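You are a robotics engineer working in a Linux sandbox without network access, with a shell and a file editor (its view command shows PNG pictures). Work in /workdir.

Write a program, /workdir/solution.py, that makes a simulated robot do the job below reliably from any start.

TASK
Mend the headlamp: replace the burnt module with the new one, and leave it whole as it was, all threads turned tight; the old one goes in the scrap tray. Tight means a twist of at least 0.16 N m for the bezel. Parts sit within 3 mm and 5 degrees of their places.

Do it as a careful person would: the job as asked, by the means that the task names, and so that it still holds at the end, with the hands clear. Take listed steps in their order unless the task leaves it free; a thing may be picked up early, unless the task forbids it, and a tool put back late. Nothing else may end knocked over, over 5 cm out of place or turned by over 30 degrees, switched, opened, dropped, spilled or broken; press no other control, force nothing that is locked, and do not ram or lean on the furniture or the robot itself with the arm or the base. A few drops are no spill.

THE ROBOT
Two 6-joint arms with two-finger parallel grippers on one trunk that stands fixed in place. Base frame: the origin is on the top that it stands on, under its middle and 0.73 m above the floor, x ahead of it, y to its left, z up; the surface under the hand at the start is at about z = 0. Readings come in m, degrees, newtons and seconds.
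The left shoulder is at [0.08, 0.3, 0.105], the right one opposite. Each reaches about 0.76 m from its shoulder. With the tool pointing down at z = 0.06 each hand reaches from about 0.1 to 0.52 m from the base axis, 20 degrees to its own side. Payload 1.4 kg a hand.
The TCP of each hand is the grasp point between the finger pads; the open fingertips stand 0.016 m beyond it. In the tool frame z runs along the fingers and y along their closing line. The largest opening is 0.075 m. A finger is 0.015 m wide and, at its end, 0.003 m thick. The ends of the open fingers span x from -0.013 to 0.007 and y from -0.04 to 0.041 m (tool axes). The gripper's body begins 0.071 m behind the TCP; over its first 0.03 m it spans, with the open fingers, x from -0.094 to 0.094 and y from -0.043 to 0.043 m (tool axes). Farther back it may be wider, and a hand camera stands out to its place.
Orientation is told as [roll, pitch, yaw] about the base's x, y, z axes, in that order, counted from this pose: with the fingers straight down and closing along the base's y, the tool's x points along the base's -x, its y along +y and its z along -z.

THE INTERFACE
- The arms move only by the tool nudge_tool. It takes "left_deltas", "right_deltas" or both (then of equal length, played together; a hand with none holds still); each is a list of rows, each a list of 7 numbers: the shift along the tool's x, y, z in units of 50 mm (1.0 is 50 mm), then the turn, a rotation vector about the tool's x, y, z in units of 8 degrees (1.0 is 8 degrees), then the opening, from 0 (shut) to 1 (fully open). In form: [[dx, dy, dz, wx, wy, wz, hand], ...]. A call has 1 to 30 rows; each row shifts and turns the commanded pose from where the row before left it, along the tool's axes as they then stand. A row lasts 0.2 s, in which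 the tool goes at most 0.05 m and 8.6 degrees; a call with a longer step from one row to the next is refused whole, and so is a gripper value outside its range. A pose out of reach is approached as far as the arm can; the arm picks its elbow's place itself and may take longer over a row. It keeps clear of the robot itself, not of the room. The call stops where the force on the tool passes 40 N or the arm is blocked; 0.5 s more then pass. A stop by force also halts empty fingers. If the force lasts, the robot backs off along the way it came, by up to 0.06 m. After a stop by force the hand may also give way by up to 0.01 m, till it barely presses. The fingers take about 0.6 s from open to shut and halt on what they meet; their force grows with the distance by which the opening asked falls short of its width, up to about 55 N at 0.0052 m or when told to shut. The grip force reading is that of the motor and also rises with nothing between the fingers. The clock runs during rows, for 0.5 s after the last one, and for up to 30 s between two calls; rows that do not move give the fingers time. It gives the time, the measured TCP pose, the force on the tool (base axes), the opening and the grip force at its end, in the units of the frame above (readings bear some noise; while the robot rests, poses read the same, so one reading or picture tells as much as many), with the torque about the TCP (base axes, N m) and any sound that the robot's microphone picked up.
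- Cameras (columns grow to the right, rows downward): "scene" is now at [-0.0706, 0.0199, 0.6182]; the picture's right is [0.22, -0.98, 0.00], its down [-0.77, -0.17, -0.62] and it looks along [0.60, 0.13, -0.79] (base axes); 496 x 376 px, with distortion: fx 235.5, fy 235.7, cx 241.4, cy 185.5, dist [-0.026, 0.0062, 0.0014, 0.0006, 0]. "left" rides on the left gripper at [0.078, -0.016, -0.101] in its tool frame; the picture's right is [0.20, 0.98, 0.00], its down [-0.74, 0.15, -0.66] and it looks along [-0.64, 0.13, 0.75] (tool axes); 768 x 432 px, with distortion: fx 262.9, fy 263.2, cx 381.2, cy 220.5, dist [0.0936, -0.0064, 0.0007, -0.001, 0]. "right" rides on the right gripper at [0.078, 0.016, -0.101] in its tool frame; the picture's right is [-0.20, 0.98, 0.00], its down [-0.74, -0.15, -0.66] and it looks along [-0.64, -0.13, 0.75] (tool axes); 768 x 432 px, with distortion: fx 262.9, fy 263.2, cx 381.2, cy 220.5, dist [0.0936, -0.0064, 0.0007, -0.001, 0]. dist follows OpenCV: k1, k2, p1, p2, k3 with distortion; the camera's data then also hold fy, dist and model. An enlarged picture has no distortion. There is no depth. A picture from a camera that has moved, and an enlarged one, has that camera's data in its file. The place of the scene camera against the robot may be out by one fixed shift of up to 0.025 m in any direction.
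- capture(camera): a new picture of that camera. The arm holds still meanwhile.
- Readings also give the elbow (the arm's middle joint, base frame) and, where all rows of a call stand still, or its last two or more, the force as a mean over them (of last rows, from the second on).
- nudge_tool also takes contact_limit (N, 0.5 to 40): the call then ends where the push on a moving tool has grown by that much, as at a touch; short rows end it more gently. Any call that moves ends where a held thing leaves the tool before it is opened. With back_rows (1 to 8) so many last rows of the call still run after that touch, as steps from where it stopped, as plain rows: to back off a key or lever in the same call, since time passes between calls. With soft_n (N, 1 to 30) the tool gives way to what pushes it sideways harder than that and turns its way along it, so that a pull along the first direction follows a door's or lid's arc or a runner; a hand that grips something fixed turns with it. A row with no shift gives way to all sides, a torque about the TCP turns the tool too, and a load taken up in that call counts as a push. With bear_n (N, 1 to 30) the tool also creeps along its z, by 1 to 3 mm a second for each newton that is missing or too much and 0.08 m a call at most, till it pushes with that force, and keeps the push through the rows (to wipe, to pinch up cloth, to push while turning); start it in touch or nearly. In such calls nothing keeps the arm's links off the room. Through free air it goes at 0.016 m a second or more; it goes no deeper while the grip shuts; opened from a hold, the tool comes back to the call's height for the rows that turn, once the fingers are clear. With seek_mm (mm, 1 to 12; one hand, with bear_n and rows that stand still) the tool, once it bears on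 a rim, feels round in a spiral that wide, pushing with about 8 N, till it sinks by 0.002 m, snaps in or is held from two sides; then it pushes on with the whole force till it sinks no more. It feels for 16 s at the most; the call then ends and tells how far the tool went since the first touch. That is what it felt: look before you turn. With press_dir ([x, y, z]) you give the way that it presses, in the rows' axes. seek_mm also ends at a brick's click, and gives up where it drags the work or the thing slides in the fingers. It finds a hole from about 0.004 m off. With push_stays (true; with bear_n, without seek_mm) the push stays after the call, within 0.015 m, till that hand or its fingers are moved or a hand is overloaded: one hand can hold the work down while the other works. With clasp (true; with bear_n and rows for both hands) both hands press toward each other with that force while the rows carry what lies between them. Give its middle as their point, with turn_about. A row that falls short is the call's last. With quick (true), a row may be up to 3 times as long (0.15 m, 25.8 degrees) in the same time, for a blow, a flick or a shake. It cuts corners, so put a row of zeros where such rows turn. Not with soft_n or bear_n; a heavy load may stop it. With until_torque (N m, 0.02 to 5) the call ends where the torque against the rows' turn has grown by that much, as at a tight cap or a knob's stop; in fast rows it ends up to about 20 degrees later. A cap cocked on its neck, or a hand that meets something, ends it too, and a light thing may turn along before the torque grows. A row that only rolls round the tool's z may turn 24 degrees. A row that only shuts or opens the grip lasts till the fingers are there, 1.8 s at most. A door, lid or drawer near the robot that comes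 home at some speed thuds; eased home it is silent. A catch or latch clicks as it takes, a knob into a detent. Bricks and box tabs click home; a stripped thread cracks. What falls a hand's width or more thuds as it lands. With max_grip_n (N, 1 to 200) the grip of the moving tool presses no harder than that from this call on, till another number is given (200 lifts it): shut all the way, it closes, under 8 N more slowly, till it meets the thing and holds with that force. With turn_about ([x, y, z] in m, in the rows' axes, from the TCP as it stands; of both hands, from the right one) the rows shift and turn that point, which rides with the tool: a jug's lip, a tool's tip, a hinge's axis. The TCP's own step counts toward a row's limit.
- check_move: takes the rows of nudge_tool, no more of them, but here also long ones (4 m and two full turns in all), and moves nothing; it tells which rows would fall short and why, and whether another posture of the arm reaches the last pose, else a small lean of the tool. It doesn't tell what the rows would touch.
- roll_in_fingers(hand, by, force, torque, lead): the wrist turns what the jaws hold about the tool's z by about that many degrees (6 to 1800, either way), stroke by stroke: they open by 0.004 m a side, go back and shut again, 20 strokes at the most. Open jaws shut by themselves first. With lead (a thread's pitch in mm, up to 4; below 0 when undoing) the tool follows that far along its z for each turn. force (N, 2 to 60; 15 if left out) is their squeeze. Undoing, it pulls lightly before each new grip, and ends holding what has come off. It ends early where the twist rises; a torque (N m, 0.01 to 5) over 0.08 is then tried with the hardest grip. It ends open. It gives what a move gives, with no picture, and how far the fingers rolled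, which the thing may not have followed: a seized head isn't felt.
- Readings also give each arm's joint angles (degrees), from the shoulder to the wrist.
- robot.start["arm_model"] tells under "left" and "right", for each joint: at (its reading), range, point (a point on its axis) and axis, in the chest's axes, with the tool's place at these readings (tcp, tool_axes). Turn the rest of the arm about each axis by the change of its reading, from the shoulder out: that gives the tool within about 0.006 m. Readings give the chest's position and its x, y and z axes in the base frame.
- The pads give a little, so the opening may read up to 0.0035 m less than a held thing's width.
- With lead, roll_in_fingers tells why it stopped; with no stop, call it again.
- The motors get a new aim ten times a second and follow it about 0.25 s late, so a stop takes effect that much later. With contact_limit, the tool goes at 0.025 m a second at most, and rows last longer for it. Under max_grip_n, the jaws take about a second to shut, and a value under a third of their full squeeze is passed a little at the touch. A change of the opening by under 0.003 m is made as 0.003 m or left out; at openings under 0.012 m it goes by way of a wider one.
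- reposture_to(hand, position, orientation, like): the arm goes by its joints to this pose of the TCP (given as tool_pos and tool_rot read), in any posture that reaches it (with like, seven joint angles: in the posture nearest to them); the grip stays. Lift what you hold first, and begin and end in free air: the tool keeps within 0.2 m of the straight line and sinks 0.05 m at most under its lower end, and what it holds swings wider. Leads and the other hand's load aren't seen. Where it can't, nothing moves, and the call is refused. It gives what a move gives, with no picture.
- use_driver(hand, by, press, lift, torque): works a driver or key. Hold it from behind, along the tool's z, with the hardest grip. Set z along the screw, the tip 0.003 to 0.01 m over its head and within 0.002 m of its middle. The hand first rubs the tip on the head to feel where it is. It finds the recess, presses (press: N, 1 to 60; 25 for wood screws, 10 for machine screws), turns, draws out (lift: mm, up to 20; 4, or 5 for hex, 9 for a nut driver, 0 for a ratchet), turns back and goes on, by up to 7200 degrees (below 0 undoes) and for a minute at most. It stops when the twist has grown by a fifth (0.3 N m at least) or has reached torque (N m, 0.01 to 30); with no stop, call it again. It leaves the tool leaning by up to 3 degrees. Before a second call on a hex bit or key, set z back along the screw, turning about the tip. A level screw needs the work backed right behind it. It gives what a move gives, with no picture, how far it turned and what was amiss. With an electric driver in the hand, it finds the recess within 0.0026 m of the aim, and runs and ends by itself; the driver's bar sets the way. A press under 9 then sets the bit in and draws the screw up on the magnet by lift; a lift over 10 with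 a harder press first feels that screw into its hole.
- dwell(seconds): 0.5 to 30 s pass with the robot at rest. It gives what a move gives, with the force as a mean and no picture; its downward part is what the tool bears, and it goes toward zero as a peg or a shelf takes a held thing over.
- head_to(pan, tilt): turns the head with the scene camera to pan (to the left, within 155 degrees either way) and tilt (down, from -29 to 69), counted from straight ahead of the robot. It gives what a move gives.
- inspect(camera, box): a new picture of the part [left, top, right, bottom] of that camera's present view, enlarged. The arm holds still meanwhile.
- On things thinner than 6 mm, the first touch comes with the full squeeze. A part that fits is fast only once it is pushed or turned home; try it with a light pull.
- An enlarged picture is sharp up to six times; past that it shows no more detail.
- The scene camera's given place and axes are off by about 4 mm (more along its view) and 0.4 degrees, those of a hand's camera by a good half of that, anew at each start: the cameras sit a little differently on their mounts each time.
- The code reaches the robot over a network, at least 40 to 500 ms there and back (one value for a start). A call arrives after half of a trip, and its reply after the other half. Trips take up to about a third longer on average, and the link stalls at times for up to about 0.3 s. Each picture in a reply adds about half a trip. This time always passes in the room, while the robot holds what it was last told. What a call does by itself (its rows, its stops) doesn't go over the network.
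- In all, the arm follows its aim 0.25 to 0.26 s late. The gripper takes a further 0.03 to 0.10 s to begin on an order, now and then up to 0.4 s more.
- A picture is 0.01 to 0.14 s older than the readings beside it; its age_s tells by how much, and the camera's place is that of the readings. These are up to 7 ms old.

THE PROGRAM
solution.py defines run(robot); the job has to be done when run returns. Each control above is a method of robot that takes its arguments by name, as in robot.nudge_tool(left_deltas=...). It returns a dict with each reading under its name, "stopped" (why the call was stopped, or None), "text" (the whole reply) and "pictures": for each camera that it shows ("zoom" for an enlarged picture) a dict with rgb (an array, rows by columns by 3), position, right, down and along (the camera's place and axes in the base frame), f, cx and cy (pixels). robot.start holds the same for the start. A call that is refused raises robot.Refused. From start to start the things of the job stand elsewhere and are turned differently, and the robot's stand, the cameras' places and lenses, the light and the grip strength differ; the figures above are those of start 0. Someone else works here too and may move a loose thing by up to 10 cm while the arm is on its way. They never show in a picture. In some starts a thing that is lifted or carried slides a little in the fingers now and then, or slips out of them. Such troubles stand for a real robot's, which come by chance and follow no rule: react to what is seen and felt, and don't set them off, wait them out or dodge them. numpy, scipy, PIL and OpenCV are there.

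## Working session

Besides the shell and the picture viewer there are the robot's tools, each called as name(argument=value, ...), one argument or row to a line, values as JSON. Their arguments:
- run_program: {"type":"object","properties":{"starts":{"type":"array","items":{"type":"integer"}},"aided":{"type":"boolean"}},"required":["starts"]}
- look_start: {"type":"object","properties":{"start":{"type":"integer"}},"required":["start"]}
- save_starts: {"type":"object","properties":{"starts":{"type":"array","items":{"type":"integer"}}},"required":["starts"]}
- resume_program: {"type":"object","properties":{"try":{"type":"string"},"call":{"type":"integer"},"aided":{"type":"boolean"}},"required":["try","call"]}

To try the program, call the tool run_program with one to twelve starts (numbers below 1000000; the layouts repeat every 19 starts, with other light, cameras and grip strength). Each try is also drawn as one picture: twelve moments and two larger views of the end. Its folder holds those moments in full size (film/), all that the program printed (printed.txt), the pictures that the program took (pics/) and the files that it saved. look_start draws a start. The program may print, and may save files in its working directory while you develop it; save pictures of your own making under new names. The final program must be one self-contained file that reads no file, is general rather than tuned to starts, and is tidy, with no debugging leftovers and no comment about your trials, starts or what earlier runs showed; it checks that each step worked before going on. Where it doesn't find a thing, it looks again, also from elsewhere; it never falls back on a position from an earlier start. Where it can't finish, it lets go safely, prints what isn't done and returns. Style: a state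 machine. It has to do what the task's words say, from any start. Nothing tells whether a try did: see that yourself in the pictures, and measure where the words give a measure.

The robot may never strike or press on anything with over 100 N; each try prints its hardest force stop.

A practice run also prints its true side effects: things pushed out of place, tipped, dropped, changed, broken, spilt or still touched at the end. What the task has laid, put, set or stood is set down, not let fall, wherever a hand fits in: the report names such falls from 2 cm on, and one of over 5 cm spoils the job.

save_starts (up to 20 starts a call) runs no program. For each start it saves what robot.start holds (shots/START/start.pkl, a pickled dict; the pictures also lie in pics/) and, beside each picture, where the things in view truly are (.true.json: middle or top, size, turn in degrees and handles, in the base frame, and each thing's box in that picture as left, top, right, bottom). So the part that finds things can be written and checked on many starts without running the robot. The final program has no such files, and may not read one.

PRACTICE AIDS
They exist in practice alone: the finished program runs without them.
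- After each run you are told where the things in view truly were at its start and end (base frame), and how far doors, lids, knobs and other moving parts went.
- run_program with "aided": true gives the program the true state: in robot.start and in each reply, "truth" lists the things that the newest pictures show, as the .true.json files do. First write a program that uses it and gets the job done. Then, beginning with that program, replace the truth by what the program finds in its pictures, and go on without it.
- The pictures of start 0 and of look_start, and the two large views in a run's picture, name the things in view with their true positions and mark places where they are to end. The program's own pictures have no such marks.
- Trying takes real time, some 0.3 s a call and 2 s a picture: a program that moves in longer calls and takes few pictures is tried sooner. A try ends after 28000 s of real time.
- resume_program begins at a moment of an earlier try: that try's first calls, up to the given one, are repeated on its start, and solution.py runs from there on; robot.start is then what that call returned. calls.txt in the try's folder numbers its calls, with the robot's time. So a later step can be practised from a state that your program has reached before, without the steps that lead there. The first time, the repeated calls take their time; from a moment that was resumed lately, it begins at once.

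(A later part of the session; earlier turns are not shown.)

```bash
cd /workdir; sed -n 1,380p src/60_job.py
```

```text
# ---------------------------------------------------------------- the job

class Step(Enum):
    SURVEY = "find the things"
    RIGHT = "stand up what has toppled"
    UNSCREW = "unscrew the bezel"
    PARK_BEZEL = "take off the bezel"
    JOIN_OPTICS = "put the lens back on the reflector"
    PARK_OPTICS = "take off the reflector and lens"
    SCRAP_OLD = "put the burnt module in the scrap tray"
    FIT_NEW = "put in the new module"
    FIT_OPTICS = "put back the reflector and lens"
    FIT_BEZEL = "put back the bezel"
    TIGHTEN = "screw the bezel tight"
    WITHDRAW = "draw the hands clear"
    DONE = "finish"
    RECOVER = "free the hands"


# Points just off the gripper's underside and the sloping backs of its fingers, in tool axes.
HAND = np.vstack([grid((0.094, 0.0235), (0.075, 0.025), (0, 1)) - 0.066 * UP,
                  *(np.linspace([-0.015, 0.03 * y, 0.008], [-0.09, 0.06 * y, -0.062], 5) for y in (-1, 0, 1))])
STROKE = 100
SPINS = (0, -30, 30, -60, 60, -90, 90, -STROKE, STROKE)
BACK_TURN = 30
THREAD = 1150
PITCH = 0.0015
BEZEL_HOME = 0.0433
LOOSE_GRIP = 5
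TUMBLE = 33
TRIES = 4
SETBACKS = 8


def tilt_of(pose):
    return float(np.degrees(np.arccos(np.clip(pose[2, 2], -1, 1))))


class Job:
    """The state machine, with all that is known of the things.

    feet tells where the lamp's neck is and where each part is that is not being carried, toppled which of
    them do not stand upright, tops which way their tops were last turned, vacated where a part was last
    lifted from, misled where a part was sought in vain, and wound by how many degrees the bezel may still be
    screwed on.
    """

    def __init__(self, robot):
        self.robot, self.arms = robot, []
        self.mishaps = (Trouble, robot.Refused, LookupError, ValueError, cv2.error)
        self.scene = self.first_overview = self.tray = self.vacated = None
        self.feet, self.toppled, self.tops, self.misled, self.wound = {}, set(), {}, [], THREAD
        self.step, self.done = Step.SURVEY, set()
        self.setbacks, self.tried = Counter(), Counter()

    # -- what is where

    @property
    def lamp(self):
        return self.feet[NECK]

    def seat_of(self, part):
        return self.feet[part.base] + part.seat * UP

    def over_seat(self, part, point):
        return part.base in self.feet and distance(point, self.feet[part.base]) < 0.012

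    def mounted(self, part):
        return part in self.feet and self.over_seat(part, self.feet[part])

    def in_tray(self, points):
        return distance(points, self.tray) < TRAY_SIDES.mean() / 2

    def ground(self, points):
        """The points moved down or up onto the board, the bench beside it or the tray's floor."""
        on_board = np.all(np.abs(points[..., :2]) < BOARD_HALF + 0.005, -1)
        heights = np.where(self.in_tray(points), TRAY_FLOOR, BOARD_TOP * on_board)
        return np.concatenate([points[..., :2], heights[..., None]], -1)

    def places(self, *taken):
        """Where a part may have come to rest, short of the leaflet and outside of the given circles."""
        places = self.ground(grid((BOARD_HALF[0] + 0.1, 0.002), (BOARD_HALF[1] + 0.1, 0.002), (0, 1)))
        for middle, radius in [*taken, *((place, 0.02) for place in self.misled)]:
            places = places[distance(places, middle) > radius]
        return places[places[:, 0] < BOARD_HALF[0] + 0.02]

    def skyline(self):
        """Height at which things pass over all that stands on the board."""
        tops = [foot[2] + part.height for part, foot in self.feet.items()]
        return 0.008 + max(tops, default=BEZEL_HOME + BEZEL.height)

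    def obstacles(self, part):
        """All things but the part as posts, each a top and a radius: other parts, the tray, the cradle, the strap."""
        posts = [(foot + other.height * UP, other.radius) for other, foot in self.feet.items() if other is not part]
        posts += [(at_height(self.tray, TRAY_RIM), 0.057), (self.lamp, 0.05)]
        return posts + [(at_height(self.lamp + [0, y, 0], STRAP_TOP), 0.02) for y in np.arange(-5, 6) * 0.03]

    # -- seeing

    def overview(self):
        """An enlarged view of the board from the scene camera."""
        box = self.scene.box_round(grid(*[(half + 0.05, 2 * half + 0.1) for half in BOARD_HALF], (0, 1)))
        view = View(self.robot.inspect(camera="scene", box=box)["pictures"]["zoom"])
        view.pose = self.scene.pose
        return view

    def views(self):
        """Views of the board from above and then from nearby."""
        for arm in self.arms:
            self.rest(arm)
        yield self.overview()
        for arm in self.arms:
            for spin in (0, 60, -60):
                yield self.look_over_board(arm, spin)

    def all_but(self, part, view):
        """The view with all known things but the part marked as covered."""
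        for other, foot in self.feet.items():
            if other is not part:
                view.hide(other.hull(frame(origin=foot)), 0.001)
        return view

    def find(self, view, part):
        """Notes where the part stands free, of like matches nearest to its last place; False if it is not seen."""
        places = self.places(*((foot, 0.04 if other is NECK else other.radius + part.radius / 2)
                               for other, foot in self.feet.items() if other is not part))
        matches = []
        for place in part.likely_feet(view, places):
            for pose, support in part.spot(view, frame(origin=place), 0.005, FLAT):
                foot = self.ground(pose[:3, 3])
                if support > 0.55 and part.unlikeness(view, foot[None]) < 0.6:
                    matches.append((support - 0.5 * distance(foot, self.feet.get(part, foot)), foot))
        if matches:
            self.feet[part] = max(matches, key=lambda match: match[0])[1]
        return bool(matches)

    def find_toppled(self, part):
        """Takes the part to lie where something has turned up since the survey, rather near its last place."""
        view, places = self.all_but(part, next(self.views())), self.places()
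        view.hide(BEZEL.hull(frame(origin=self.lamp)), 0.003)
        novelty = view.novelty(self.first_overview, places + part.radius * UP, part.radius)
        if part not in self.feet or novelty.max() < 0.1:
            raise Trouble(f"the {part.name} is nowhere to be seen")
        self.feet[part] = places[np.argmax(novelty - 0.5 * distance(places, self.feet[part]))]
        self.toppled.add(part)

    def feel_in_neck(self, part):
        """Pinches over the neck from two sides, which sets straight a module stuck aslant; False if none is there."""
        seat = self.seat_of(part)
        arm = self.use(self.nearer(seat))
        for spin in (60, -30):
            self.travel(arm, seat, spin, hold_for(part.pads + 0.002, 0))
            arm.open()
            arm.move(seat, step=0.008)
            width = arm.shut(part.squeeze)
            arm.open()
            if width < part.radius:
                return False
        self.feet[part] = seat
        return True

    def search(self, arm, part):
        """Finds a part that is not where it was, first from where the hand is."""
        self.toppled.discard(part)
        if part is OPTICS:
            self.check_joined(arm)
        if any(self.find(view, part) for view in itertools.chain([arm.look()], self.views())):
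            return
        if part.sinks and not self.mounted(OPTICS) and self.feel_in_neck(part):
            return
        self.find_toppled(part)
        raise Trouble(f"the {part.name} has toppled")

    def study(self, part):
        """Pose of a toppled part with z toward its top. From one side alone, its postures can look alike."""
        foot, shape, views = self.feet[part], TOPPLED[part], []
        arm = self.use(self.nearer(foot))
        for spin in (-90, -30, 30, 90):
            self.travel(arm, foot + 0.075 * UP, spin, hold_for(part.radius, 0))
            views.append(self.all_but(part, arm.look()))
        pose, share = shape.locate(views, foot)
        if part is OPTICS and TOPPLED[REFLECTOR].locate(views, foot)[1] > max(0.5, share + 0.1):
            self.split(REFLECTOR, foot, self.lamp)
        if share < 0.5:
            self.misled.append(foot)
            self.search(arm, part)
            raise Trouble(f"the {part.name} does not lie where it seemed to")
        self.feet[part] = self.ground(pose[:3, 3])
        if tilt_of(pose) < 60:
            reverse = part in self.tops or not shape.heads_up(views, pose)
        else:
            reverse = pose[:3, 2] @ self.tops.get(part, shape.top_way(views, pose)) < 0
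        return pose @ frame(FINGERS_DOWN) if reverse else pose

    def sight(self, arm, part, reach):
        """Foot of a part that stands near where it was last seen, or None. A bare neck shows where to look."""
        foot, mounted = self.feet[part], self.mounted(part)
        guesses = [(foot, reach, STANDING), (foot, reach, PERCHED)][:1 + mounted]
        if mounted and part.base is NECK and part is not BEZEL:
            neck, = arm.measure(arm.look(), (NECK_SIDE, frame(origin=self.lamp), max(reach, 0.008), STANDING))
            if neck is not None:
                self.feet[NECK] = at_height(neck[:3, 3], BODY_TOP)
                guesses[0] = (self.seat_of(part), 0.002, STANDING)
        for guess, reach, play in guesses:
            pose, = arm.measure(arm.look(), (part, frame(origin=guess), reach, play))
            if pose is not None:
                self.feet[part] = pose[:3, 3] if mounted else at_height(pose[:3, 3], foot[2])
                return pose[:3, 3]
        return None

    def regard(self, arm, *more):
        """Notes how the part sits in the fingers, and measures more shapes in the same view."""
        pose, *poses = arm.measure(arm.look(), (arm.part, arm.held, 0.005, HELD), *more)
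        if pose is None:
            raise Trouble(f"the {arm.part.name} has shifted in the fingers")
        arm.hold = np.linalg.inv(pose) @ arm.tool
        return poses

    def check_reflector(self, arm):
        """The fingers close on the reflector and the lens alike, so they cannot feel the reflector's loss."""
        if arm.part is OPTICS:
            close = arm.close_up(arm.look(), OPTICS.hull(arm.held))
            if REFLECTOR_FOOT.fit([close], arm.held, arm.held, FLAT)[1] < 0.55:
                raise Trouble("the reflector is not seen under the lens")

    def split(self, half, foot, guess):
        """Notes that only one half of the optics is at the foot, and guesses where the other is."""
        del self.feet[OPTICS]
        self.toppled.discard(OPTICS)
        self.misled.clear()
        self.feet.update({LENS: guess, REFLECTOR: guess, half: foot})
        raise Trouble("the lens has come off the reflector")

    def check_joined(self, arm):
        """Looks whether the reflector or the lens stands alone where the two were thought to be."""
        foot = self.feet[OPTICS]
        for half, guess in ((REFLECTOR, self.ground(foot)), (LENS, self.vacated)):
            pose, = arm.measure(arm.look(), (half, frame(origin=foot), 0.018, STANDING))
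            if pose is not None:
                self.split(half, at_height(pose[:3, 3], foot[2]), guess)

    def seek_tray(self, arm):
        """Looks for the tray from the hand, from the head and from farther back."""
        def views():
            yield arm.look()
            yield self.overview()
            self.travel(arm, self.lamp + 0.1 * unit(at_height(arm.shoulder - self.lamp, 0)) + 0.08 * UP, 0)
            yield arm.look()
            yield self.overview()

        for tray in map(find_tray, views()):
            if tray is not None:
                return tray
        raise Trouble("the tray is not seen")

    # -- moving

    def nearer(self, point):
        return min(self.arms, key=lambda arm: distance(arm.shoulder, point))

    def clear_height(self, arm):
        """Height of the foot at which the fingertips, and a part between them, pass over everything."""
        lowest = min(0, arm.tips) if arm.part else arm.tips
        return self.skyline() + 0.005 - lowest

    def travel(self, arm, point, spin, hold=None):
        arm.rise(self.clear_height(arm))
        if hold is not None:
            arm.hold = hold
        arm.move(at_height(point, max(point[2], self.clear_height(arm))), spin)

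    def rest(self, arm):
        point = at_height(arm.shoulder + 0.24 * arm.ahead + 0.09 * arm.outward, 0.15)
        if distance(arm.tool[:3, 3], point) > 0.03:
            self.travel(arm, point, 0, frame(FINGERS_DOWN))

    def use(self, arm):
        for other in self.arms:
            if other is not arm:
                self.rest(other)
        return arm

    def look_over_board(self, arm, spin):
        way = unit(at_height(-arm.shoulder, 0))
        self.travel(self.use(arm), at_height(arm.shoulder + 0.26 * way, 0.17), spin, frame(FINGERS_DOWN))
        return arm.look()

    # -- planning

    def crowding(self, part, pose, hold):
        """How far the open fingers and the back of the hand would stand into other things."""
        fingers = apply(pose, [[0, y * (part.radius + 0.022), 0] for y in (-1, 1)])
        points = np.vstack([fingers, apply(pose @ hold, HAND)])
        depths = [np.minimum(radius - distance(points, top), top[2] - points[:, 2])
                  for top, radius in self.obstacles(part) if distance(top, pose[:3, 3]) > radius]
        return sum(depth.max(initial=0) for depth in depths)

    def best_spin(self, arm, part, foot, hold, spins=SPINS):
        """Merit and spin for handling the part at that place; a spin that has failed counts less."""
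        on_lamp = distance(foot, self.lamp) < 0.012
        high = at_height(foot, max(self.skyline(), foot[2] + part.height + 0.008))
        back = BACK_TURN if on_lamp and part is BEZEL else 0

        def merit(spin):
            reach = min(6, arm.margin(foot, spin, hold), arm.margin(high, spin - back, hold))
            crowding = 0 if on_lamp else self.crowding(part, arm.stand(foot, spin), hold)
            return reach - abs(spin) / 100 - 200 * crowding - self.tried[arm, spin]

        return max((merit(spin), spin) for spin in spins)

    def plan(self, part, goal):
        """The arm, its hold and its spin that best bring the part to the goal."""
        options = []
        for arm in self.arms:
            for lean in (0, 10, 18, 25):
                hold = hold_for(part.pads, lean)
                (here, spin), (there, _) = (self.best_spin(arm, part, foot, hold) for foot in (self.feet[part], goal))
                way = 3 * distance(arm.shoulder, goal) + distance(arm.tool[:3, 3], self.lamp)
                options.append((min(here, there) + 0.2 * max(here, there) - lean / 15 - way, arm, hold, spin))
        merit, *choice = max(options, key=lambda option: option[0])
        if merit < -8:
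            raise Trouble(f"the {part.name} is out of reach")
        return choice

    def plan_tumble(self, part, pose):
        """The arm, its spin, and its leans before and after, with which it best turns a toppled part's top upward."""
        foot, tilt, options = self.feet[part], tilt_of(pose), []
        for arm, way, lean in itertools.product(self.arms, (1, -1), (TUMBLE, TUMBLE / 2, 0)):
            across = (np.degrees(arm.bearing(foot) - np.arctan2(way * pose[1, 2], way * pose[0, 2]))) % 360 - 180
            hold, swing = hold_for(pose[2, 3] - foot[2], way * lean), min(tilt, lean + TUMBLE)
            merit, spin = self.best_spin(arm, part, foot, hold, [across] if 10 < tilt < 170 else SPINS)
            merit += swing / 12 - lean / 60 - 3 * distance(arm.shoulder, foot)
            options.append((merit, arm, spin, way * lean, way * (lean - swing)))
        return max(options, key=lambda option: option[0])[1:]

    def free_spots(self, part, arm, *shunned):
        """Places on the board clear of the robot's body, first the roomy ones between the lamp and the shoulder."""
        spots = self.ground(grid((BOARD_HALF[0] - 0.0365, 0.0155), (BOARD_HALF[1] - 0.0405, 0.02), (0, 1)))
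        spots = spots[(distance(spots, arm.shoulder) > 0.21) & (distance(spots, arm.trunk) > 0.16)]
        circles = self.obstacles(part) + [(place, 0.025) for place in shunned]
        room = np.min([distance(spots, place) - radius for place, radius in circles], 0) - part.radius
        merit = 10 * np.minimum(room, 0.035) - abs(distance(spots, arm.shoulder) - 0.27) - distance(spots, self.lamp)
        return spots[np.argsort(-merit)]

    # -- taking

    def hover(self, arm, part, hold, spin):
        """Brings the open fingers over the part; False if it has turned up elsewhere."""
        self.travel(self.use(arm), self.feet[part], spin, hold)
        arm.open(2 * part.radius + 0.028)
        if self.sight(arm, part, 0.018) is not None:
            return True
        self.tried[arm, spin] += 1
        self.search(arm, part)
        return False

    def approach(self, part, goal):
        """Returns the arm that can bring the part to the goal, with its open fingers over the part."""
        for _ in range(TRIES):
            arm, hold, spin = self.plan(part, goal)
            if self.hover(arm, part, hold, spin):
                return arm
        if not self.mounted(part):
            self.toppled.add(part)
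        raise Trouble(f"the {part.name} does not stand as it seemed to")

    def reach_round(self, arm, part):
        arm.move(at_height(self.feet[part], arm.held[2, 3]))
        arm.move(self.feet[part], step=0.008)

    def close_on(self, arm, part, squeeze=None):
        """Centres the open fingers on the part, which is nearly between them, and shuts them."""
        for _ in range(3):
            arm.settle(self.feet[part])
            foot = self.sight(arm, part, 0.004)
            if foot is None:
                self.tried[arm, arm.spin] += 1
                raise Trouble(f"the {part.name} is not between the fingers")
            if np.linalg.norm(arm.held[:3, 3] - foot) < 0.0018:
                break
```

```bash
cd /workdir; sed -n 380,720p src/60_job.py
```

```text
                break
        arm.close(part, squeeze)

    def twist_off(self, arm):
        """Draws the bezel off the neck with a short turn back, and sees that the lamp stays behind.

        It looks at each stage, since a bezel that slides in the fingers drops back into the thread.
        """
        foot, spin, views = arm.held[:3, 3], arm.spin - BACK_TURN, []
        for rise in (0.004, 0.01, 0.017, 0.024, 0.031):
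            arm.move(foot + rise * UP, spin, step=0.002, swing=4)
            views.append(arm.look())
            views[-1].hide(BEZEL.hull(arm.held), 0.002)
            if len(views) > 1 and not stays_behind(self.lamp, *views[-2:]):
                arm.move(foot, step=0.002)
                self.feet[BEZEL], self.wound = foot, 4 * STROKE
                raise Trouble("the lamp comes up with the bezel")

    def lift(self, arm):
        foot = arm.held[:3, 3]
        if arm.part is BEZEL and self.over_seat(BEZEL, foot) and foot[2] < NECK_TOP + 0.003:
            self.twist_off(arm)
        arm.rise(self.clear_height(arm), step=0.008)

    def pick_up(self, arm, part):
        """Lifts the part clear, from under the open fingers."""
        self.reach_round(arm, part)
        self.close_on(arm, part)
        self.vacated = self.feet.pop(part)
        for _ in range(TRIES):
            self.lift(arm)
            self.regard(arm)
            self.check_reflector(arm)
            if arm.held[2, 3] > self.skyline():
                return
        raise Trouble(f"the {part.name} does not come up")

    # -- putting

    def carry(self, arm, foot):
        self.travel(arm, foot, self.best_spin(arm, arm.part, foot, arm.hold)[1])

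    def carry_to_tray(self, arm):
        for _ in range(TRIES):
            self.carry(arm, self.tray)
            self.tray = self.seek_tray(arm)
            if distance(arm.held[:3, 3], self.tray) < 0.008:
                return
        raise Trouble("the hand does not get over the tray")

    def let_go(self, arm, foot):
        """Opens the fingers and draws back; returns where the part is then seen to stand, or None."""
        part = arm.part
        self.feet[part] = foot
        arm.open(2 * part.radius + 0.016)
        arm.rise(self.clear_height(arm))
        return self.sight(arm, part, 0.008)

    def set_down(self, arm, foot):
        part = arm.part
        arm.move(foot + 0.014 * UP, step=0.012)
        self.regard(arm)
        self.check_reflector(arm)
        arm.move(foot + 0.006 * UP)
        arm.move(foot - 0.0015 * UP, step=0.002)
        if self.let_go(arm, foot) is None:
            self.search(arm, part)

    def stand_aside(self, arm):
        """Stands the part on the board however low it hangs: on landing it slides up in a loosened grip."""
        part, hold = arm.part, arm.hold
        foot = self.free_spots(part, arm, self.vacated)[0]
        self.lift(arm)
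        arm.hold = frame(origin=(part.height - arm.tips) * UP) @ hold
        self.carry(arm, foot)
        arm.move(foot + 0.005 * UP, step=0.012)
        arm.hold = hold
        arm.close(part, LOOSE_GRIP)
        arm.move(foot + (0.003 - arm.tips) * UP, step=0.003)
        if self.let_go(arm, foot) is None:
            self.search(arm, part)

    def park(self, part):
        arm = self.approach(part, self.free_spots(part, self.nearer(self.lamp))[0])
        self.pick_up(arm, part)
        foot = self.free_spots(part, arm)[0]
        self.carry(arm, foot)
        self.set_down(arm, foot)

    def line_up(self, arm, hover, slack):
        """Holds the part so high right over its seat."""
        part = arm.part
        for _ in range(5):
            arm.settle(self.seat_of(part) + hover * UP)
            foot = self.feet[part.base]
            pose, = self.regard(arm, (NECK_SIDE if part is BEZEL else part.base, frame(origin=foot), 0.005, STANDING))
            if pose is not None:
                self.feet[part.base] = at_height(pose[:3, 3], foot[2])
            if distance(arm.held[:3, 3], self.seat_of(part)) < slack and tilt_of(arm.held) < 1.2:
                return

    def seated(self, arm, proud):
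        self.regard(arm)
        return arm.held[2, 3] < self.seat_of(arm.part)[2] + proud

    def fit(self, part, hover, slack, proud):
        """Brings the part over its seat and lowers it from the hover height.

        It may be off the middle by slack beforehand, and over its seat by proud afterwards.
        """
        arm = self.approach(part, self.seat_of(part))
        self.pick_up(arm, part)
        for _ in range(TRIES):
            self.carry(arm, self.seat_of(part))
            arm.move(self.seat_of(part) + hover * UP, step=0.005)
            self.line_up(arm, hover, slack)
            self.check_reflector(arm)
            pressed = self.seat_of(part) - 0.002 * UP
            arm.move(pressed, step=0.003)
            if self.seated(arm, proud):
                break
            arm.shake(pressed)
            if self.seated(arm, proud):
                break
            self.tried[arm, arm.spin] += 1
            self.lift(arm)
        else:
            raise Trouble(f"the {part.name} does not go onto its seat")
        foot = self.let_go(arm, self.seat_of(part))
        if foot is None or foot[2] > self.seat_of(part)[2] + proud + 0.0003:
            raise Trouble(f"the {part.name} does not sit right")

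    # -- screwing

    def begin_strokes(self, spin):
        """Puts the open fingers of the better placed arm round the bezel on the lamp."""
        arm = min(self.arms, key=lambda arm: distance(arm.shoulder, self.lamp)
                  + 0.02 * distance(arm.tool[:3, 3], self.lamp))
        if not self.hover(arm, BEZEL, hold_for(BEZEL.pads, 0), spin):
            self.done.discard(Step.FIT_BEZEL)
            raise Trouble("the bezel is not on the lamp")
        self.reach_round(arm, BEZEL)
        return arm

    def wind_on(self, arm, twists):
        """One stroke of screwing, in ever finer steps as the twist grows; True if it ends on the bezel's stop."""
        foot, load, loaded = self.feet[BEZEL], 0, 0
        while arm.spin < STROKE:
            angle = 2 if load > 0.15 else 6 if load > 0.07 else 20
            arm.move(foot - PITCH * (arm.spin + angle + STROKE) / 360 * UP, min(STROKE, arm.spin + angle))
            twists.append(arm.twist)
            load = arm.twist - np.median(twists[:20])
            loaded += angle * (load > 0.15)
            if load > 0.28 or loaded > 36:
                return True
        return False

    # -- the steps

    def survey(self):
        if not self.arms:
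            self.scene = View(self.robot.start["pictures"]["scene"])
            base = find_board(self.scene)
            for pan in (0, 20, -20):
                if base is None:
                    self.robot.head_to(pan=pan, tilt=50)
                    self.scene = View(self.robot.capture(camera="scene")["pictures"]["scene"])
                    base = find_board(self.scene)
            if base is None:
                raise Trouble("the board is not seen")
            self.arms = [Arm(self.robot, side, base) for side in ("left", "right")]
        self.first_overview = next(self.views())
        for view in itertools.chain([self.scene], self.views()):
            lamp, self.tray = find_lamp(view), find_tray(view)
            if lamp is not None and self.tray is not None:
                break
        else:
            raise Trouble("the lamp or the tray is not seen")
        self.feet = {NECK: lamp, BEZEL: at_height(lamp, BEZEL_HOME)}
        for arm in sorted(self.arms, key=lambda arm: -distance(arm.shoulder, lamp)):
            for spin in (-50, 50, 0):
                self.look_over_board(arm, spin)
            if not arm.sure:
                raise Trouble(f"the {arm.side} hand does not see the board")
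            if self.sight(arm, BEZEL, 0.02) is None:
                raise Trouble("the bezel is not seen")
        self.feet[NECK] = at_height(self.feet[BEZEL], BODY_TOP)
        self.feet.update({part: self.seat_of(part) for part in (OLD_MODULE, OPTICS)})
        self.search(arm, NEW_MODULE)

    def right(self):
        """Turns a toppled part on by up to a quarter and sets it down where there is room for the next."""
        part = next(iter(self.toppled))
        pose = self.study(part)
        if part is OLD_MODULE and self.in_tray(self.feet[part]):
            self.done.add(Step.SCRAP_OLD)
            return self.toppled.remove(part)
        arm, spin, before, after = self.plan_tumble(part, pose)
        pads = pose[2, 3] - self.feet[part][2]
        self.travel(self.use(arm), self.feet[part], spin, hold_for(pads, before))
        arm.open(2 * part.radius + 0.028)
        self.reach_round(arm, part)
        arm.look()
        arm.settle(self.feet[part])
        arm.close(part)
        top = pose[:3, 2] @ arm.tool[:3, :3]
        self.vacated = self.feet.pop(part)
        self.toppled.remove(part)
        self.lift(arm)
        hold = hold_for(pads, after)
        (_, spin), spot = max(((self.best_spin(arm, part, spot, hold, (70, -70)), spot)
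                               for spot in self.free_spots(part, arm)[:60]), key=lambda option: option[0])
        self.travel(arm, spot, spin)
        self.travel(arm, spot, spin, hold)
        foot = spot + (TOPPLED[part].middle(tilt_of(pose) - abs(after - before)) - pads) * UP
        arm.move(foot + 0.01 * UP, step=0.012)
        arm.move(foot - 0.001 * UP, step=0.002)
        self.feet[part], self.tops[part] = spot, arm.tool[:3, :3] @ top
        arm.open(2 * part.radius + 0.016)
        self.travel(arm, spot, spin, hold_for(pads, 0))
        if self.sight(arm, part, 0.018) is None:
            self.search(arm, part)

    def unscrew(self):
        arm = self.begin_strokes(STROKE)
        while self.wound > 0:
            arm.move(self.feet[BEZEL], STROKE)
            self.close_on(arm, BEZEL, 30)
            arm.move(self.feet[BEZEL], -STROKE)
            self.wound -= 2 * STROKE
            arm.open()

    def park_bezel(self):
        self.park(BEZEL)

    def join_optics(self):
        self.approach(REFLECTOR, self.feet[REFLECTOR])
        self.fit(LENS, hover=0.014, slack=0.0012, proud=0.002)
        del self.feet[LENS]
        self.feet[OPTICS] = self.feet.pop(REFLECTOR)

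    def park_optics(self):
        self.park(OPTICS)

    def scrap_old(self):
        arm = self.approach(OLD_MODULE, self.tray)
        if not self.in_tray(self.feet[OLD_MODULE]):
            self.pick_up(arm, OLD_MODULE)
            self.carry_to_tray(arm)
            self.set_down(arm, self.tray)
        if not self.in_tray(self.feet[OLD_MODULE]):
            raise Trouble("the burnt module is not in the tray")

    def fit_new(self):
        self.fit(NEW_MODULE, hover=0.015, slack=0.0015, proud=0.0025)

    def fit_optics(self):
        self.fit(OPTICS, hover=0.015, slack=0.0012, proud=0.0025)

    def fit_bezel(self):
        self.fit(BEZEL, hover=0.045, slack=0.001, proud=0.0012)

    def tighten(self):
        arm, twists = self.begin_strokes(-STROKE), []
        self.wound = THREAD
        for _ in range(9):
            arm.move(self.feet[BEZEL], -STROKE)
            self.close_on(arm, BEZEL)
            stiff = self.wind_on(arm, twists)
            arm.open()
            if stiff:
                foot = self.sight(arm, BEZEL, 0.004)
                if foot is not None and foot[2] < BEZEL_HOME + 0.0015:
                    return
                break
        self.done.discard(Step.FIT_BEZEL)
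        raise Trouble("the bezel does not screw home")

    def withdraw(self):
        for arm in self.arms:
            self.rest(arm)

    def recover(self):
        """Stands aside what a hand still carries; what has slipped out is first sought under the hand."""
        for arm in self.arms:
            part, below = arm.part, arm.held[:3, 3]
            if part and part not in self.feet and arm.holds(part):
                self.stand_aside(arm)
                continue
            if part and part not in self.feet:
                self.feet[part] = self.seat_of(part) if self.over_seat(part, below) else self.ground(below)
            if part:
                arm.open(2 * part.radius + 0.016)
            arm.rise(self.clear_height(arm))

    # -- the order of the steps

    def steps_left(self):
        """Taking apart is due while the parts are in the way; the other steps until they are done."""
        due = {Step.RIGHT: bool(self.toppled),
               Step.UNSCREW: self.mounted(BEZEL) and self.wound > 0 and Step.FIT_BEZEL not in self.done,
               Step.PARK_BEZEL: self.mounted(BEZEL) and self.mounted(OLD_MODULE),
               Step.JOIN_OPTICS: REFLECTOR in self.feet,
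               Step.PARK_OPTICS: self.mounted(OPTICS) and self.mounted(OLD_MODULE),
               Step.RECOVER: False}
        return [step for step in Step if due.get(step, step not in self.done)]

    def run(self):
        while self.step is not Step.DONE:
            try:
                getattr(self, self.step.name.lower())()
                self.done.add(self.step)
                if self.step is not Step.RECOVER:
                    self.tried.clear()
                    self.misled.clear()
                if self.step is self.steps_left()[0]:
                    raise Trouble("it has not come about")
                self.step = self.steps_left()[0]
            except self.mishaps as trouble:
                print(f"Trying to {self.step.value}: {trouble}.")
                self.setbacks[self.step] += 1
                if self.setbacks[self.step] > SETBACKS:
                    return self.give_up()
                self.step = Step.RECOVER
        print("The headlamp is mended and the burnt module is in the scrap tray.")

    def give_up(self):
        with suppress(*self.mishaps):
            self.recover()
        for arm in self.arms:
            with suppress(*self.mishaps):
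                arm.open()
                self.rest(arm)
        print("Not done: " + "; ".join(step.value for step in self.steps_left()[:-1]) + ".")


def run(robot):
    Job(robot).run()
```

```bash
cd /workdir; cat sh.sh; cat tl.sh; cat inj3.py; ls runs | grep ^050; cat runs/050_start404/printed.txt | cut -c1-200 | tail -30; echo; cat runs/050_start403/printed.txt | cut -c1-200 | tail -30
```

```text
#!/bin/bash
# sh.sh RUN FROM_STEP [TO_STEP]: compact log, best fit only
python3 - "$@" <<'P'
import sys,re
run,a=sys.argv[1:3]; b=sys.argv[3] if len(sys.argv)>3 else '@@@'
L=open(f'/workdir/runs/{run}/dbg.txt').read().split('\n'); on=False; out=[]
for l in L:
    n=int(l[1:].split()[0]) if l.startswith('[') else -1
    if (a.isdigit() and n>=int(a)) or '===== '+a in l: on=True
    if on and ((b.isdigit() and n>int(b)) or '===== '+b in l): break
    if not on: continue
    l=re.sub(r' dq \[.*','',l); l=re.sub(r' sup \[.*?\]','',l); l=re.sub(r' +',' ',l)
    if 'look True' in l: continue
    if ' fit ' in l and out and out[-1].split('[')[1]==l.split('[')[1]:
        if float(l.split()[-1])>float(out[-1].split()[-1]): out[-1]=l
        continue
    out.append(l)
print('\n'.join(out))
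P
#!/bin/bash
# tl.sh RUN FROM: log of toppled handling
./sh.sh "$@" | grep -E "TRUTH|TROUBLE|tumble|find .*array|####|STANDS|GONE|NOTE|Error" | cut -c1-150 | python3 -c "
import sys,re
last={}
for l in sys.stdin:
    m=re.search(r'TRUTH (.*?) \[(.*)\] tilt (\d+)',l)
    if m:
        t=int(m[3])
        if abs(last.get(m[1],0)-t)<5: continue
        last[m[1]]=t
    print(l.rstrip().replace(\"('array', array(\",''))"
"""dev only: lets parts go at a random moment of a carry; the state machine has to recover"""
import dev,lamp,numpy as np
from dev import *
RNG=np.random.default_rng(); ARMED={}; TODO={}
_send=Arm.send
def send(s,rows,**k):
    if ARMED.get('now') and s.part and len(rows)>2:
        ARMED['now']=False; i=int(RNG.integers(0,len(rows))); op=(s.width+.005)/OPEN_WIDTH
        for r in rows[i:]: r[6]=op
        out('#### DROP',s.part.name,'row',i,'of',len(rows))
        _send(s,rows[:i+2],**k); _send(s,[[0]*6+[op]]*2+[[0]*7]*5); s.command=s.goal=s.angles; raise Trouble('dropped')
    return _send(s,rows,**k)
Arm.send=send
_move=Arm.move
def move(s,point,*a,**k):
    if s.part in TODO and distance(point,s.held[:3,3])>.04:
        TODO[s.part]-=1
        if TODO[s.part]<0: del TODO[s.part]; ARMED['now']=True
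    return _move(s,point,*a,**k)
Arm.move=move
_park=Job.park_optics
def park_optics(job):
    if REFLECTOR in TODO:
        del job.feet[OPTICS]; job.feet[REFLECTOR]=job.seat_of(REFLECTOR); job.feet[LENS]=job.seat_of(LENS)
        job.park(LENS); job.park(REFLECTOR)
    else: _park(job)
Job.park_optics=park_optics
def run(robot):
    TODO.update({BEZEL:int(RNG.integers(0,2))} if RNG.random()<.5 else {REFLECTOR:0})
    TODO[OLD_MODULE if RNG.random()<.5 else NEW_MODULE]=0
    dev.run(robot)
050_start400
050_start401
050_start402
050_start403
050_start404
050_start405
050_start406
050_start407
050_start408
050_start409
050_start410
050_start411
Trying to take off the bezel: dropped.
Trying to put the burnt module in the scrap tray: dropped.
Trying to put the burnt module in the scrap tray: the burnt module has toppled.
Trying to put the burnt module in the scrap tray: the burnt module does not stand as it seemed to.
Trying to stand up what has toppled: the left arm stopped (stopped in row 8 (left hand): the held thing left the tool; the commanded pose is now the measured one).
Trying to put back the bezel: the bezel has toppled.
Trying to stand up what has toppled: the bezel has toppled.
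Trying to stand up what has toppled: the bezel has toppled.
Trying to stand up what has toppled: the bezel has toppled.
Trying to stand up what has toppled: the bezel has toppled.
Trying to stand up what has toppled: the bezel has toppled.
Trying to stand up what has toppled: the bezel has toppled.
Trying to stand up what has toppled: the right arm stopped (stopped in row 5 (right hand): the held thing left the tool; the commanded pose is now the measured one).
Trying to put back the bezel: the bezel has toppled.
Trying to stand up what has toppled: the bezel has toppled.
Not done: stand up what has toppled; put back the bezel; screw the bezel tight; draw the hands clear.

Trying to put the burnt module in the scrap tray: dropped.
Trying to put the burnt module in the scrap tray: the burnt module has toppled.
Trying to stand up what has toppled: the burnt module has toppled.
Trying to stand up what has toppled: the burnt module has toppled.
Trying to put the burnt module in the scrap tray: the burnt module does not stand as it seemed to.
Trying to stand up what has toppled: the right arm stopped (out of reach).
Trying to put the burnt module in the scrap tray: the right arm stopped (stopped in row 10 (right hand): the held thing left the tool; the commanded pose is now the measured one).
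Trying to put the burnt module in the scrap tray: the burnt module has toppled.
Trying to stand up what has toppled: the burnt module has toppled.
Trying to stand up what has toppled: the burnt module has toppled.
Trying to stand up what has toppled: the burnt module has toppled.
Trying to stand up what has toppled: the burnt module has toppled.
Trying to put back the bezel: the bezel has toppled.
Trying to stand up what has toppled: dropped.
Trying to put back the bezel: the bezel has toppled.
Trying to stand up what has toppled: the bezel has toppled.
Not done: stand up what has toppled; put back the bezel; screw the bezel tight; draw the hands clear.
```

```bash
cd /workdir; cat dev.py; cat stub.py; cat exp.py | head -60
```

```text
"""Development wrapper: logs calls, fits and the truth."""
import sys,pickle,time,traceback,importlib,numpy as np,cv2
sys.path.insert(0,'/workdir')
import lamp
from lamp import *
np.set_printoptions(suppress=True,linewidth=220,precision=1,floatmode='fixed')
G=dict(clock=0,n=0,truth={},pic=0,Bc=None); FITS=[]; SH=[]
def out(*a):
    with open('dbg.txt','a') as f: print(f"[{G['n']} {G['clock']:.0f}s]",*a,file=f)
def W(p): return (np.asarray(p)+(G['Bc'] if G['Bc'] is not None else 0))*1000
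class Rec:
    def __init__(s,r): s.r=r; s.start=r.start; s.Refused=r.Refused; s.see(r.start)
    def see(s,r):
        G['clock']=r.get('clock',G['clock'])
        for t in r.get('truth') or []:
            if 'centre' in t:
                if t['name']=='headlamp board': G['Bc']=np.array([*t['centre'][:2],0])
                if any(k in t['name'] for k in ('switch','board','leaflet')) or 'foot_top_z' not in t: continue
                v=(*t['centre'][:2],t['foot_top_z'][0],t['tilt'])
                if G['truth'].get(t['name'])!=v: out('      TRUTH',t['name'],np.array(v[:3])*1000,'tilt',t['tilt'],'yaw',t['yaw'])
                G['truth'][t['name']]=v
    def __getattr__(s,name):
        def call(**kw):
            G['n']+=1; r=getattr(s.r,name)(**kw); s.see(r); G['last']=r
            for p in r.get('pictures',{}).values(): p['n']=G['n']
            extra=[l for l in r['text'].split('\n') if any(k in l for k in ('sound','hear','reach','stopp','Stop','click','thud','crack'))]
            if r['stopped'] or extra: out('   NOTE',r['stopped'],extra)
            return r
        return call
def wrap(cls,name,fn,before=None):
    if not hasattr(cls,name): return
    f=getattr(cls,name)
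    def g(s,*a,**k):
        pre=before(s,*a,**k) if before else None
        r=f(s,*a,**k); fn(s,r,pre,*a,**k); return r
    setattr(cls,name,g)
def st(a):
    r=G['last']; h=a.held; e=(a.tool[:3,3]-a.calibration.tool(a.goal)[:3,3])*1000
    return f"{a.side[0]} foot {W(h[:3,3])} tilt {lamp.tilt_of(h):.1f} spin {a.spin:.0f} err {e} F {r.get(a.side+'_wrist_force')} tw {a.twist} w {a.width}"
for m in ('move','shake'): wrap(Arm,m,lambda s,r,pre,*a,m=m,**k:out(m,st(s)))
for m in ('open','close'): wrap(Arm,m,lambda s,r,pre,*a,m=m,**k:out(m,st(s),G['last'].get(s.side+'_gripper_force')))
wrap(Arm,'look',lambda s,r,pre:out('  look',s.sure,'jump',(s.tool[:3,3]-pre)*1000,'dq',np.degrees(s.calibration.values[:6])),lambda s:s.tool[:3,3])
wrap(Arm,'shake',lambda s,r,pre,*a:SH.append((G['n'],s.side,s.part is not None,s.goal,s.angles,s.command)))
wrap(View,'__init__',lambda s,r,pre,p:setattr(s,'n',p.get('n',0)))
def spot(s,r,pre,v,*a,**k): G['sup']=[round(float(x[1]),2) for x in r]; r or isinstance(s,Toppled) or out('    nospot',s.name)
wrap(Shape,'spot',spot)
def fit(s,r,pre,vs,p,ex,play):
    v=vs[0]
    if isinstance(s,Toppled): return
    tilt,rise=play.tilt,play.rise
    FITS.append(dict(n=v.n,name=s.name,cam=v.pose,pose=r[0],start=p,expected=ex,rise=rise,share=r[1],tilt=tilt,hidden=np.packbits(v.hidden),zoom=not v.lens.any(),truth=dict(G['truth']),Bc=G['Bc']))
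    if not v.lens.any(): out('    fit',s.name,W(r[0][:3,3]),'tilt',np.degrees(r[0][:2,2]),f"sup {G['sup']} share {r[1]:.2f}")
wrap(Shape,'fit',fit)
wrap(Job,'plan',lambda s,r,pre,part,*a:out('PLAN',part.name,r[0].side,'lean',round(float(np.degrees(np.arcsin(r[1][0,2])))),r[2]))
wrap(Job,'find',lambda s,r,pre,v,part:out('  find',part.name,v.n,('array',W(s.feet[part])) if r else None))
wrap(Job,'find_toppled',lambda s,r,pre,part:out('  find toppled',part.name,('array',W(s.feet[part]))))
wrap(Toppled,'locate',lambda s,r,pre,*a:out('  tumble locate',s.part.name,W(r[0][:3,3]),100*r[0][:3,2],'share %.2f'%r[1]))
wrap(Job,'plan_tumble',lambda s,r,pre,part,p:out('PLAN',part.name,r[0].side,'tumble',np.array(r[1:]),'top',100*p[:3,2],'at',W(p[:3,3])))
SHAPES={s.name:s for s in [*vars(lamp).values(),*TOPPLED.values()] if isinstance(s,Shape)}
class Pk(pickle.Pickler):
    def persistent_id(s,o): return o.name if isinstance(o,Shape) else 'robot' if isinstance(o,Rec) else None
def snap(job,step):
    out('=====',step.name)
    for v in filter(None,(job.scene,job.first_overview)):
        for k in ('tones','slopes','board','rim','board_tones'): v.__dict__.pop(k,None)
    keep={k:job.__dict__.pop(k) for k in list(job.__dict__) if k=='mishaps' or callable(job.__dict__[k]) and k!='robot'}
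    Pk(open(f"state_{G['n']}_{step.name}.pkl",'wb')).dump((job,{k:G[k] for k in ('n','truth','Bc','clock')})); job.__dict__.update(keep)
def load_state(robot,path):
    rec=Rec(robot)
    class Up(pickle.Unpickler):
        def persistent_load(s,p): return rec if p=='robot' else SHAPES[p]
    job,g=Up(open('/workdir/runs/'+path,'rb')).load(); G.update(g); G['last']=robot.start; job.toppled=set(job.__dict__.get('toppled',())); job.__dict__.setdefault('tops',{}); job.__dict__.setdefault('misled',[]); job.__dict__.setdefault('first_overview',None); [setattr(a,'trunk',a.calibration.base[:3,3]) for a in job.arms]; job.mishaps=(Trouble,robot.Refused,LookupError,ValueError,cv2.error)
    return job
for step in Step: wrap(Job,step.name.lower(),lambda *a,**k:None,lambda s,step=step:snap(s,step))
for name in ('find_tray','find_lamp'):
    def g(v,f=getattr(lamp,name),name=name):
        r=f(v); out('  '+name,v.n,None if r is None else W(r)); return r
    setattr(lamp,name,g)
def sb(l,a,b,f=lamp.stays_behind):
    r=f(l,a,b); out('  stays_behind',r); FITS.append(dict(name='stays',lamp=l,n=[a.n,b.n],cams=[a.pose,b.pose],hidden=[np.packbits(v.hidden) for v in (a,b)],r=r)); return r
lamp.stays_behind=sb
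_t=Trouble.__init__
def ti(s,*a): _t(s,*a); out('!!!! TROUBLE',*a)
Trouble.__init__=ti
import builtins
def pr(*a):
    if sys.exc_info()[0] not in (None,Trouble): out(traceback.format_exc())
    builtins.print(*a)
lamp.print=pr
def run(robot,state=None,script=None):
    t=time.time()
    try:
        if state is None: lamp.run(Rec(robot))
        elif script is None: load_state(robot,state).run()
        else: script(load_state(robot,state))
    except Exception: out(traceback.format_exc()); print(traceback.format_exc()[-600:])
    finally: out('END real',round(time.time()-t)); pickle.dump(FITS,open('fits.pkl','wb')); pickle.dump(SH,open('shakes.pkl','wb'))
import sys
sys.path.insert(0,'/workdir')
import dev
from exp import SCRIPTS
def run(robot):
    t=robot.start['clock']
    dev.run(robot,*(SCRIPTS[min(SCRIPTS,key=lambda k:abs(k-t))] if t>1 else ()))
from dev import *
def until(step):
    def script(job):
        setattr(job,'mishaps',(Trouble,job.robot.Refused,LookupError,ValueError,cv2.error))
        class Stop(BaseException): pass
        def stop(): raise Stop
        setattr(job,step,stop)
        try: job.run()
        except Stop: out('REACHED',step); print('reached',step)
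    return script
SCRIPTS={902:('043_start254/state_450_SCRAP_OLD.pkl',until('fit_new')),
 1089:('043_start255/state_559_RECOVER.pkl',until('fit_new')),
 287:('043_start260/state_185_RIGHT.pkl',until('scrap_old'))}
```

```bash
cd /workdir; ./tl.sh 050_start404 1 | grep -v "find .*array" | grep -iE "bezel|####" | tail -60
```

```text
[113 242s] #### DROP bezel row 2 of 5
[114 246s] TRUTH bezel [ 234.0 -112.0 4.0] tilt 90 yaw 124.0
[185 342s] #### DROP burnt module row 4 of 9
[431 840s] find toppled bezel [ 222.5, -114.5, 12.0]))
[431 840s] !!!! TROUBLE the bezel has toppled
[439 859s] tumble locate bezel [ 232.9 -112.8 35.9] [82.4 56.7 -1.0] share 0.60
[439 859s] PLAN bezel right tumble [11.0 0.0 33.0] top [82.4 56.7 -1.0] at [ 232.9 -112.8 35.9]
[449 904s] TRUTH bezel [ 242.0 -128.0 81.0] tilt 126 yaw 104.0
[452 910s] TRUTH bezel [ 265.0 -135.0 2.0] tilt 90 yaw 64.0
[473 957s] find toppled bezel [ 250.5, -128.5, 12.0]))
[473 957s] !!!! TROUBLE the bezel has toppled
[481 976s] tumble locate bezel [ 264.9 -134.7 35.7] [-89.3 44.9 1.6] share 0.62
[481 976s] PLAN bezel right tumble [63.7 0.0 33.0] top [ 89.3 -44.9 -1.6] at [ 264.9 -134.7 35.7]
[491 1019s] TRUTH bezel [ 239.0 -130.0 82.0] tilt 123 yaw 86.0
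[494 1025s] TRUTH bezel [ 254.0 -148.0 2.0] tilt 90 yaw 58.0
[516 1073s] find toppled bezel [ 236.5, -140.5, 12.0]))
[516 1073s] !!!! TROUBLE the bezel has toppled
[524 1092s] tumble locate bezel [ 252.8 -147.9 35.0] [ 82.8 -55.9 -3.9] share 0.57
[524 1092s] PLAN bezel right tumble [70.3 0.0 33.0] top [ 82.8 -55.9 -3.9] at [ 252.8 -147.9 35.0]
[534 1134s] TRUTH bezel [ 240.0 -127.0 82.0] tilt 123 yaw 101.0
[537 1140s] TRUTH bezel [ 261.0 -129.0 2.0] tilt 90 yaw 66.0
[559 1187s] find toppled bezel [ 244.5, -122.5, 12.0]))
[559 1187s] !!!! TROUBLE the bezel has toppled
[567 1205s] tumble locate bezel [ 261.0 -128.1 36.3] [ 91.8 -39.4 3.7] share 0.65
[567 1205s] PLAN bezel right tumble [62.0 0.0 33.0] top [ 91.8 -39.4 3.7] at [ 261.0 -128.1 36.3]
[577 1247s] TRUTH bezel [ 239.0 -127.0 82.0] tilt 122 yaw 82.0
[580 1253s] TRUTH bezel [ 254.0 -144.0 2.0] tilt 90 yaw 61.0
[602 1300s] find toppled bezel [ 236.5, -136.5, 12.0]))
[602 1300s] !!!! TROUBLE the bezel has toppled
[610 1319s] tumble locate bezel [ 252.7 -143.4 35.8] [-87.3 48.8 1.5] share 0.57
[610 1319s] PLAN bezel right tumble [66.3 0.0 33.0] top [ 87.3 -48.8 -1.5] at [ 252.7 -143.4 35.8]
[620 1362s] TRUTH bezel [ 240.0 -129.0 82.0] tilt 123 yaw 88.0
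[623 1368s] TRUTH bezel [ 256.0 -142.0 2.0] tilt 90 yaw 58.0
[645 1415s] find toppled bezel [ 238.5, -136.5, 12.0]))
[645 1415s] !!!! TROUBLE the bezel has toppled
[653 1434s] tumble locate bezel [ 254.6 -142.0 35.4] [-85.6 51.7 2.6] share 0.58
[653 1434s] PLAN bezel right tumble [68.3 0.0 33.0] top [ 85.6 -51.7 -2.6] at [ 254.6 -142.0 35.4]
[663 1476s] TRUTH bezel [ 240.0 -129.0 83.0] tilt 123 yaw 92.0
[666 1482s] TRUTH bezel [ 259.0 -137.0 2.0] tilt 90 yaw 64.0
[688 1529s] find toppled bezel [ 242.5, -130.5, 12.0]))
[688 1529s] !!!! TROUBLE the bezel has toppled
[696 1547s] tumble locate bezel [ 259.2 -136.8 36.1] [-89.3 44.8 -4.0] share 0.62
[696 1547s] PLAN bezel right tumble [64.1 0.0 33.0] top [ 89.3 -44.8 4.0] at [ 259.2 -136.8 36.1]
[727 1635s] find toppled bezel [ 246.5, -132.5, 12.0]))
[727 1635s] !!!! TROUBLE the bezel has toppled
[735 1653s] tumble locate bezel [ 261.6 -137.6 36.0] [-89.2 45.1 -3.3] share 0.57
[735 1653s] PLAN bezel right tumble [63.8 0.0 33.0] top [ 89.2 -45.1 3.3] at [ 261.6 -137.6 36.0]
[745 1694s] TRUTH bezel [ 239.0 -129.0 83.0] tilt 123 yaw 82.0
[748 1700s] TRUTH bezel [ 257.0 -138.0 4.0] tilt 90 yaw 64.0
[770 1748s] find toppled bezel [ 240.5, -130.5, 12.0]))
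[770 1748s] !!!! TROUBLE the bezel has toppled
```

```bash
cd /workdir; ./tl.sh 050_start403 1 | grep -v "find .*array" | tail -70
```

```text
[22 33s] find new module 22 [ 330.5, -153.5, 12.0]))
[173 266s] #### DROP burnt module row 3 of 10
[174 268s] TRUTH burnt module [279.0 137.0 11.0] tilt 90 yaw 74.0
[175 271s] !!!! TROUBLE dropped
[205 339s] find toppled burnt module [332.5, -22.5, 12.0]))
[205 339s] !!!! TROUBLE the burnt module has toppled
[213 355s] tumble locate burnt module [320.8 -20.9 27.3] [51.0 85.9 -3.6] share 0.42
[238 429s] find toppled burnt module [362.5, 35.5, 12.0]))
[238 429s] !!!! TROUBLE the burnt module has toppled
[246 442s] tumble locate burnt module [356.0 39.9 25.7] [ 83.7 -54.8 1.4] share 0.44
[271 519s] find toppled burnt module [268.5, 131.5, 12.0]))
[271 519s] !!!! TROUBLE the burnt module has toppled
[279 532s] tumble locate burnt module [277.0 135.7 23.5] [ 95.3 -29.6 6.2] share 0.81
[279 532s] PLAN burnt module left tumble [-20.4 0.0 33.0] top [ 95.3 -29.6 6.2] at [277.0 135.7 23.5]
[283 555s] TRUTH bezel [312.0 142.0 10.0] tilt 11 yaw 55.0
[284 555s] TRUTH bezel [309.0 146.0 9.0] tilt 20 yaw 52.0
[285 558s] TRUTH bezel [323.0 119.0 2.0] tilt 90 yaw 4.0
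[289 569s] TRUTH burnt module [268.0 200.0 66.0] tilt 57 yaw -75.0
[292 574s] TRUTH burnt module [266.0 190.0 8.0] tilt 90 yaw -9.0
[301 588s] find burnt module 301 [267.5, 192.5, 12.0]))
[311 601s] find burnt module 311 [267.5, 192.5, 12.0]))
[321 615s] find burnt module 321 [267.5, 192.5, 12.0]))
[326 622s] find burnt module 326 [266.5, 193.5, 12.0]))
[335 642s] find burnt module 335 [267.5, 192.5, 12.0]))
[335 642s] !!!! TROUBLE the burnt module does not stand as it seemed to
[343 658s] tumble locate burnt module [265.7 192.6 23.0] [-14.7 -98.5 -9.2] share 0.73
[343 658s] PLAN burnt module right tumble [-12.7 33.0 -33.0] top [-14.7 -98.5 -9.2] at [265.7 192.6 23.0]
[354 701s] TRUTH burnt module [158.0 -81.0 70.0] tilt 97 yaw 61.0
[355 704s] TRUTH burnt module [155.0 -78.0 66.0] tilt 32 yaw -5.0
[356 704s] NOTE None ["right hand out of reach, approached as far as the arm can: row 1 (row 1: the arm would meet the robot's body; short by 0.009 m
[356 704s] !!!! TROUBLE the right arm stopped (out of reach)
[363 719s] TRUTH burnt module [308.0 -85.0 12.0] tilt 0 yaw 167.0
[386 751s] TRUTH burnt module [321.0 41.0 12.0] tilt 162 yaw -131.0
[386 751s] NOTE stopped in row 10 (right hand): the held thing left the tool; the commanded pose is now the measured one ['stopped in row 10 (right ha
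[386 751s] !!!! TROUBLE the right arm stopped (stopped in row 10 (right hand): the held thing left the tool; the commanded pose is now the measured on
[417 820s] find toppled burnt module [326.5, -24.5, 12.0]))
[417 820s] !!!! TROUBLE the burnt module has toppled
[425 836s] tumble locate burnt module [322.0 -20.3 25.5] [-42.0 -90.7 -4.4] share 0.44
[450 909s] find toppled burnt module [306.5, -22.5, 12.0]))
[450 909s] !!!! TROUBLE the burnt module has toppled
[458 926s] tumble locate burnt module [321.9 -20.1 27.7] [-35.5 -93.5 0.9] share 0.42
[483 999s] find toppled burnt module [342.5, -12.5, 12.0]))
[483 999s] !!!! TROUBLE the burnt module has toppled
[491 1015s] tumble locate burnt module [325.6 -18.2 25.9] [-39.4 33.9 85.4] share 0.37
[516 1091s] find toppled burnt module [360.5, 37.5, 12.0]))
[516 1091s] !!!! TROUBLE the burnt module has toppled
[524 1104s] tumble locate burnt module [346.6 37.7 24.7] [ 84.1 -43.6 31.9] share 0.44
[549 1183s] find toppled burnt module [296.5, 45.5, 16.0]))
[549 1183s] !!!! TROUBLE the burnt module has toppled
[557 1196s] tumble locate burnt module [309.7 59.2 30.4] [-85.6 51.3 -7.0] share 0.58
[647 1335s] find toppled bezel [324.5, 107.5, 12.0]))
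[647 1335s] !!!! TROUBLE the bezel has toppled
[655 1348s] tumble locate bezel [328.5 103.4 34.4] [ -5.3 -99.9 0.9] share 0.62
[655 1348s] PLAN bezel left tumble [ 56.5 33.0 -33.0] top [ 5.3 99.9 -0.9] at [328.5 103.4 34.4]
[663 1385s] #### DROP bezel row 5 of 7
[665 1392s] TRUTH bezel [ 83.0 163.0 -9.0] tilt 76 yaw -22.0
[665 1392s] !!!! TROUBLE dropped
[687 1439s] find toppled bezel [ 68.5, 153.5, 0.0]))
[687 1439s] !!!! TROUBLE the bezel has toppled
[695 1452s] tumble locate bezel [ 79.2 161.5 26.5] [76.5 64.4 -0.3] share 0.41
[714 1516s] find toppled bezel [ 80.5, 169.5, 0.0]))
[714 1516s] !!!! TROUBLE the bezel has toppled
```

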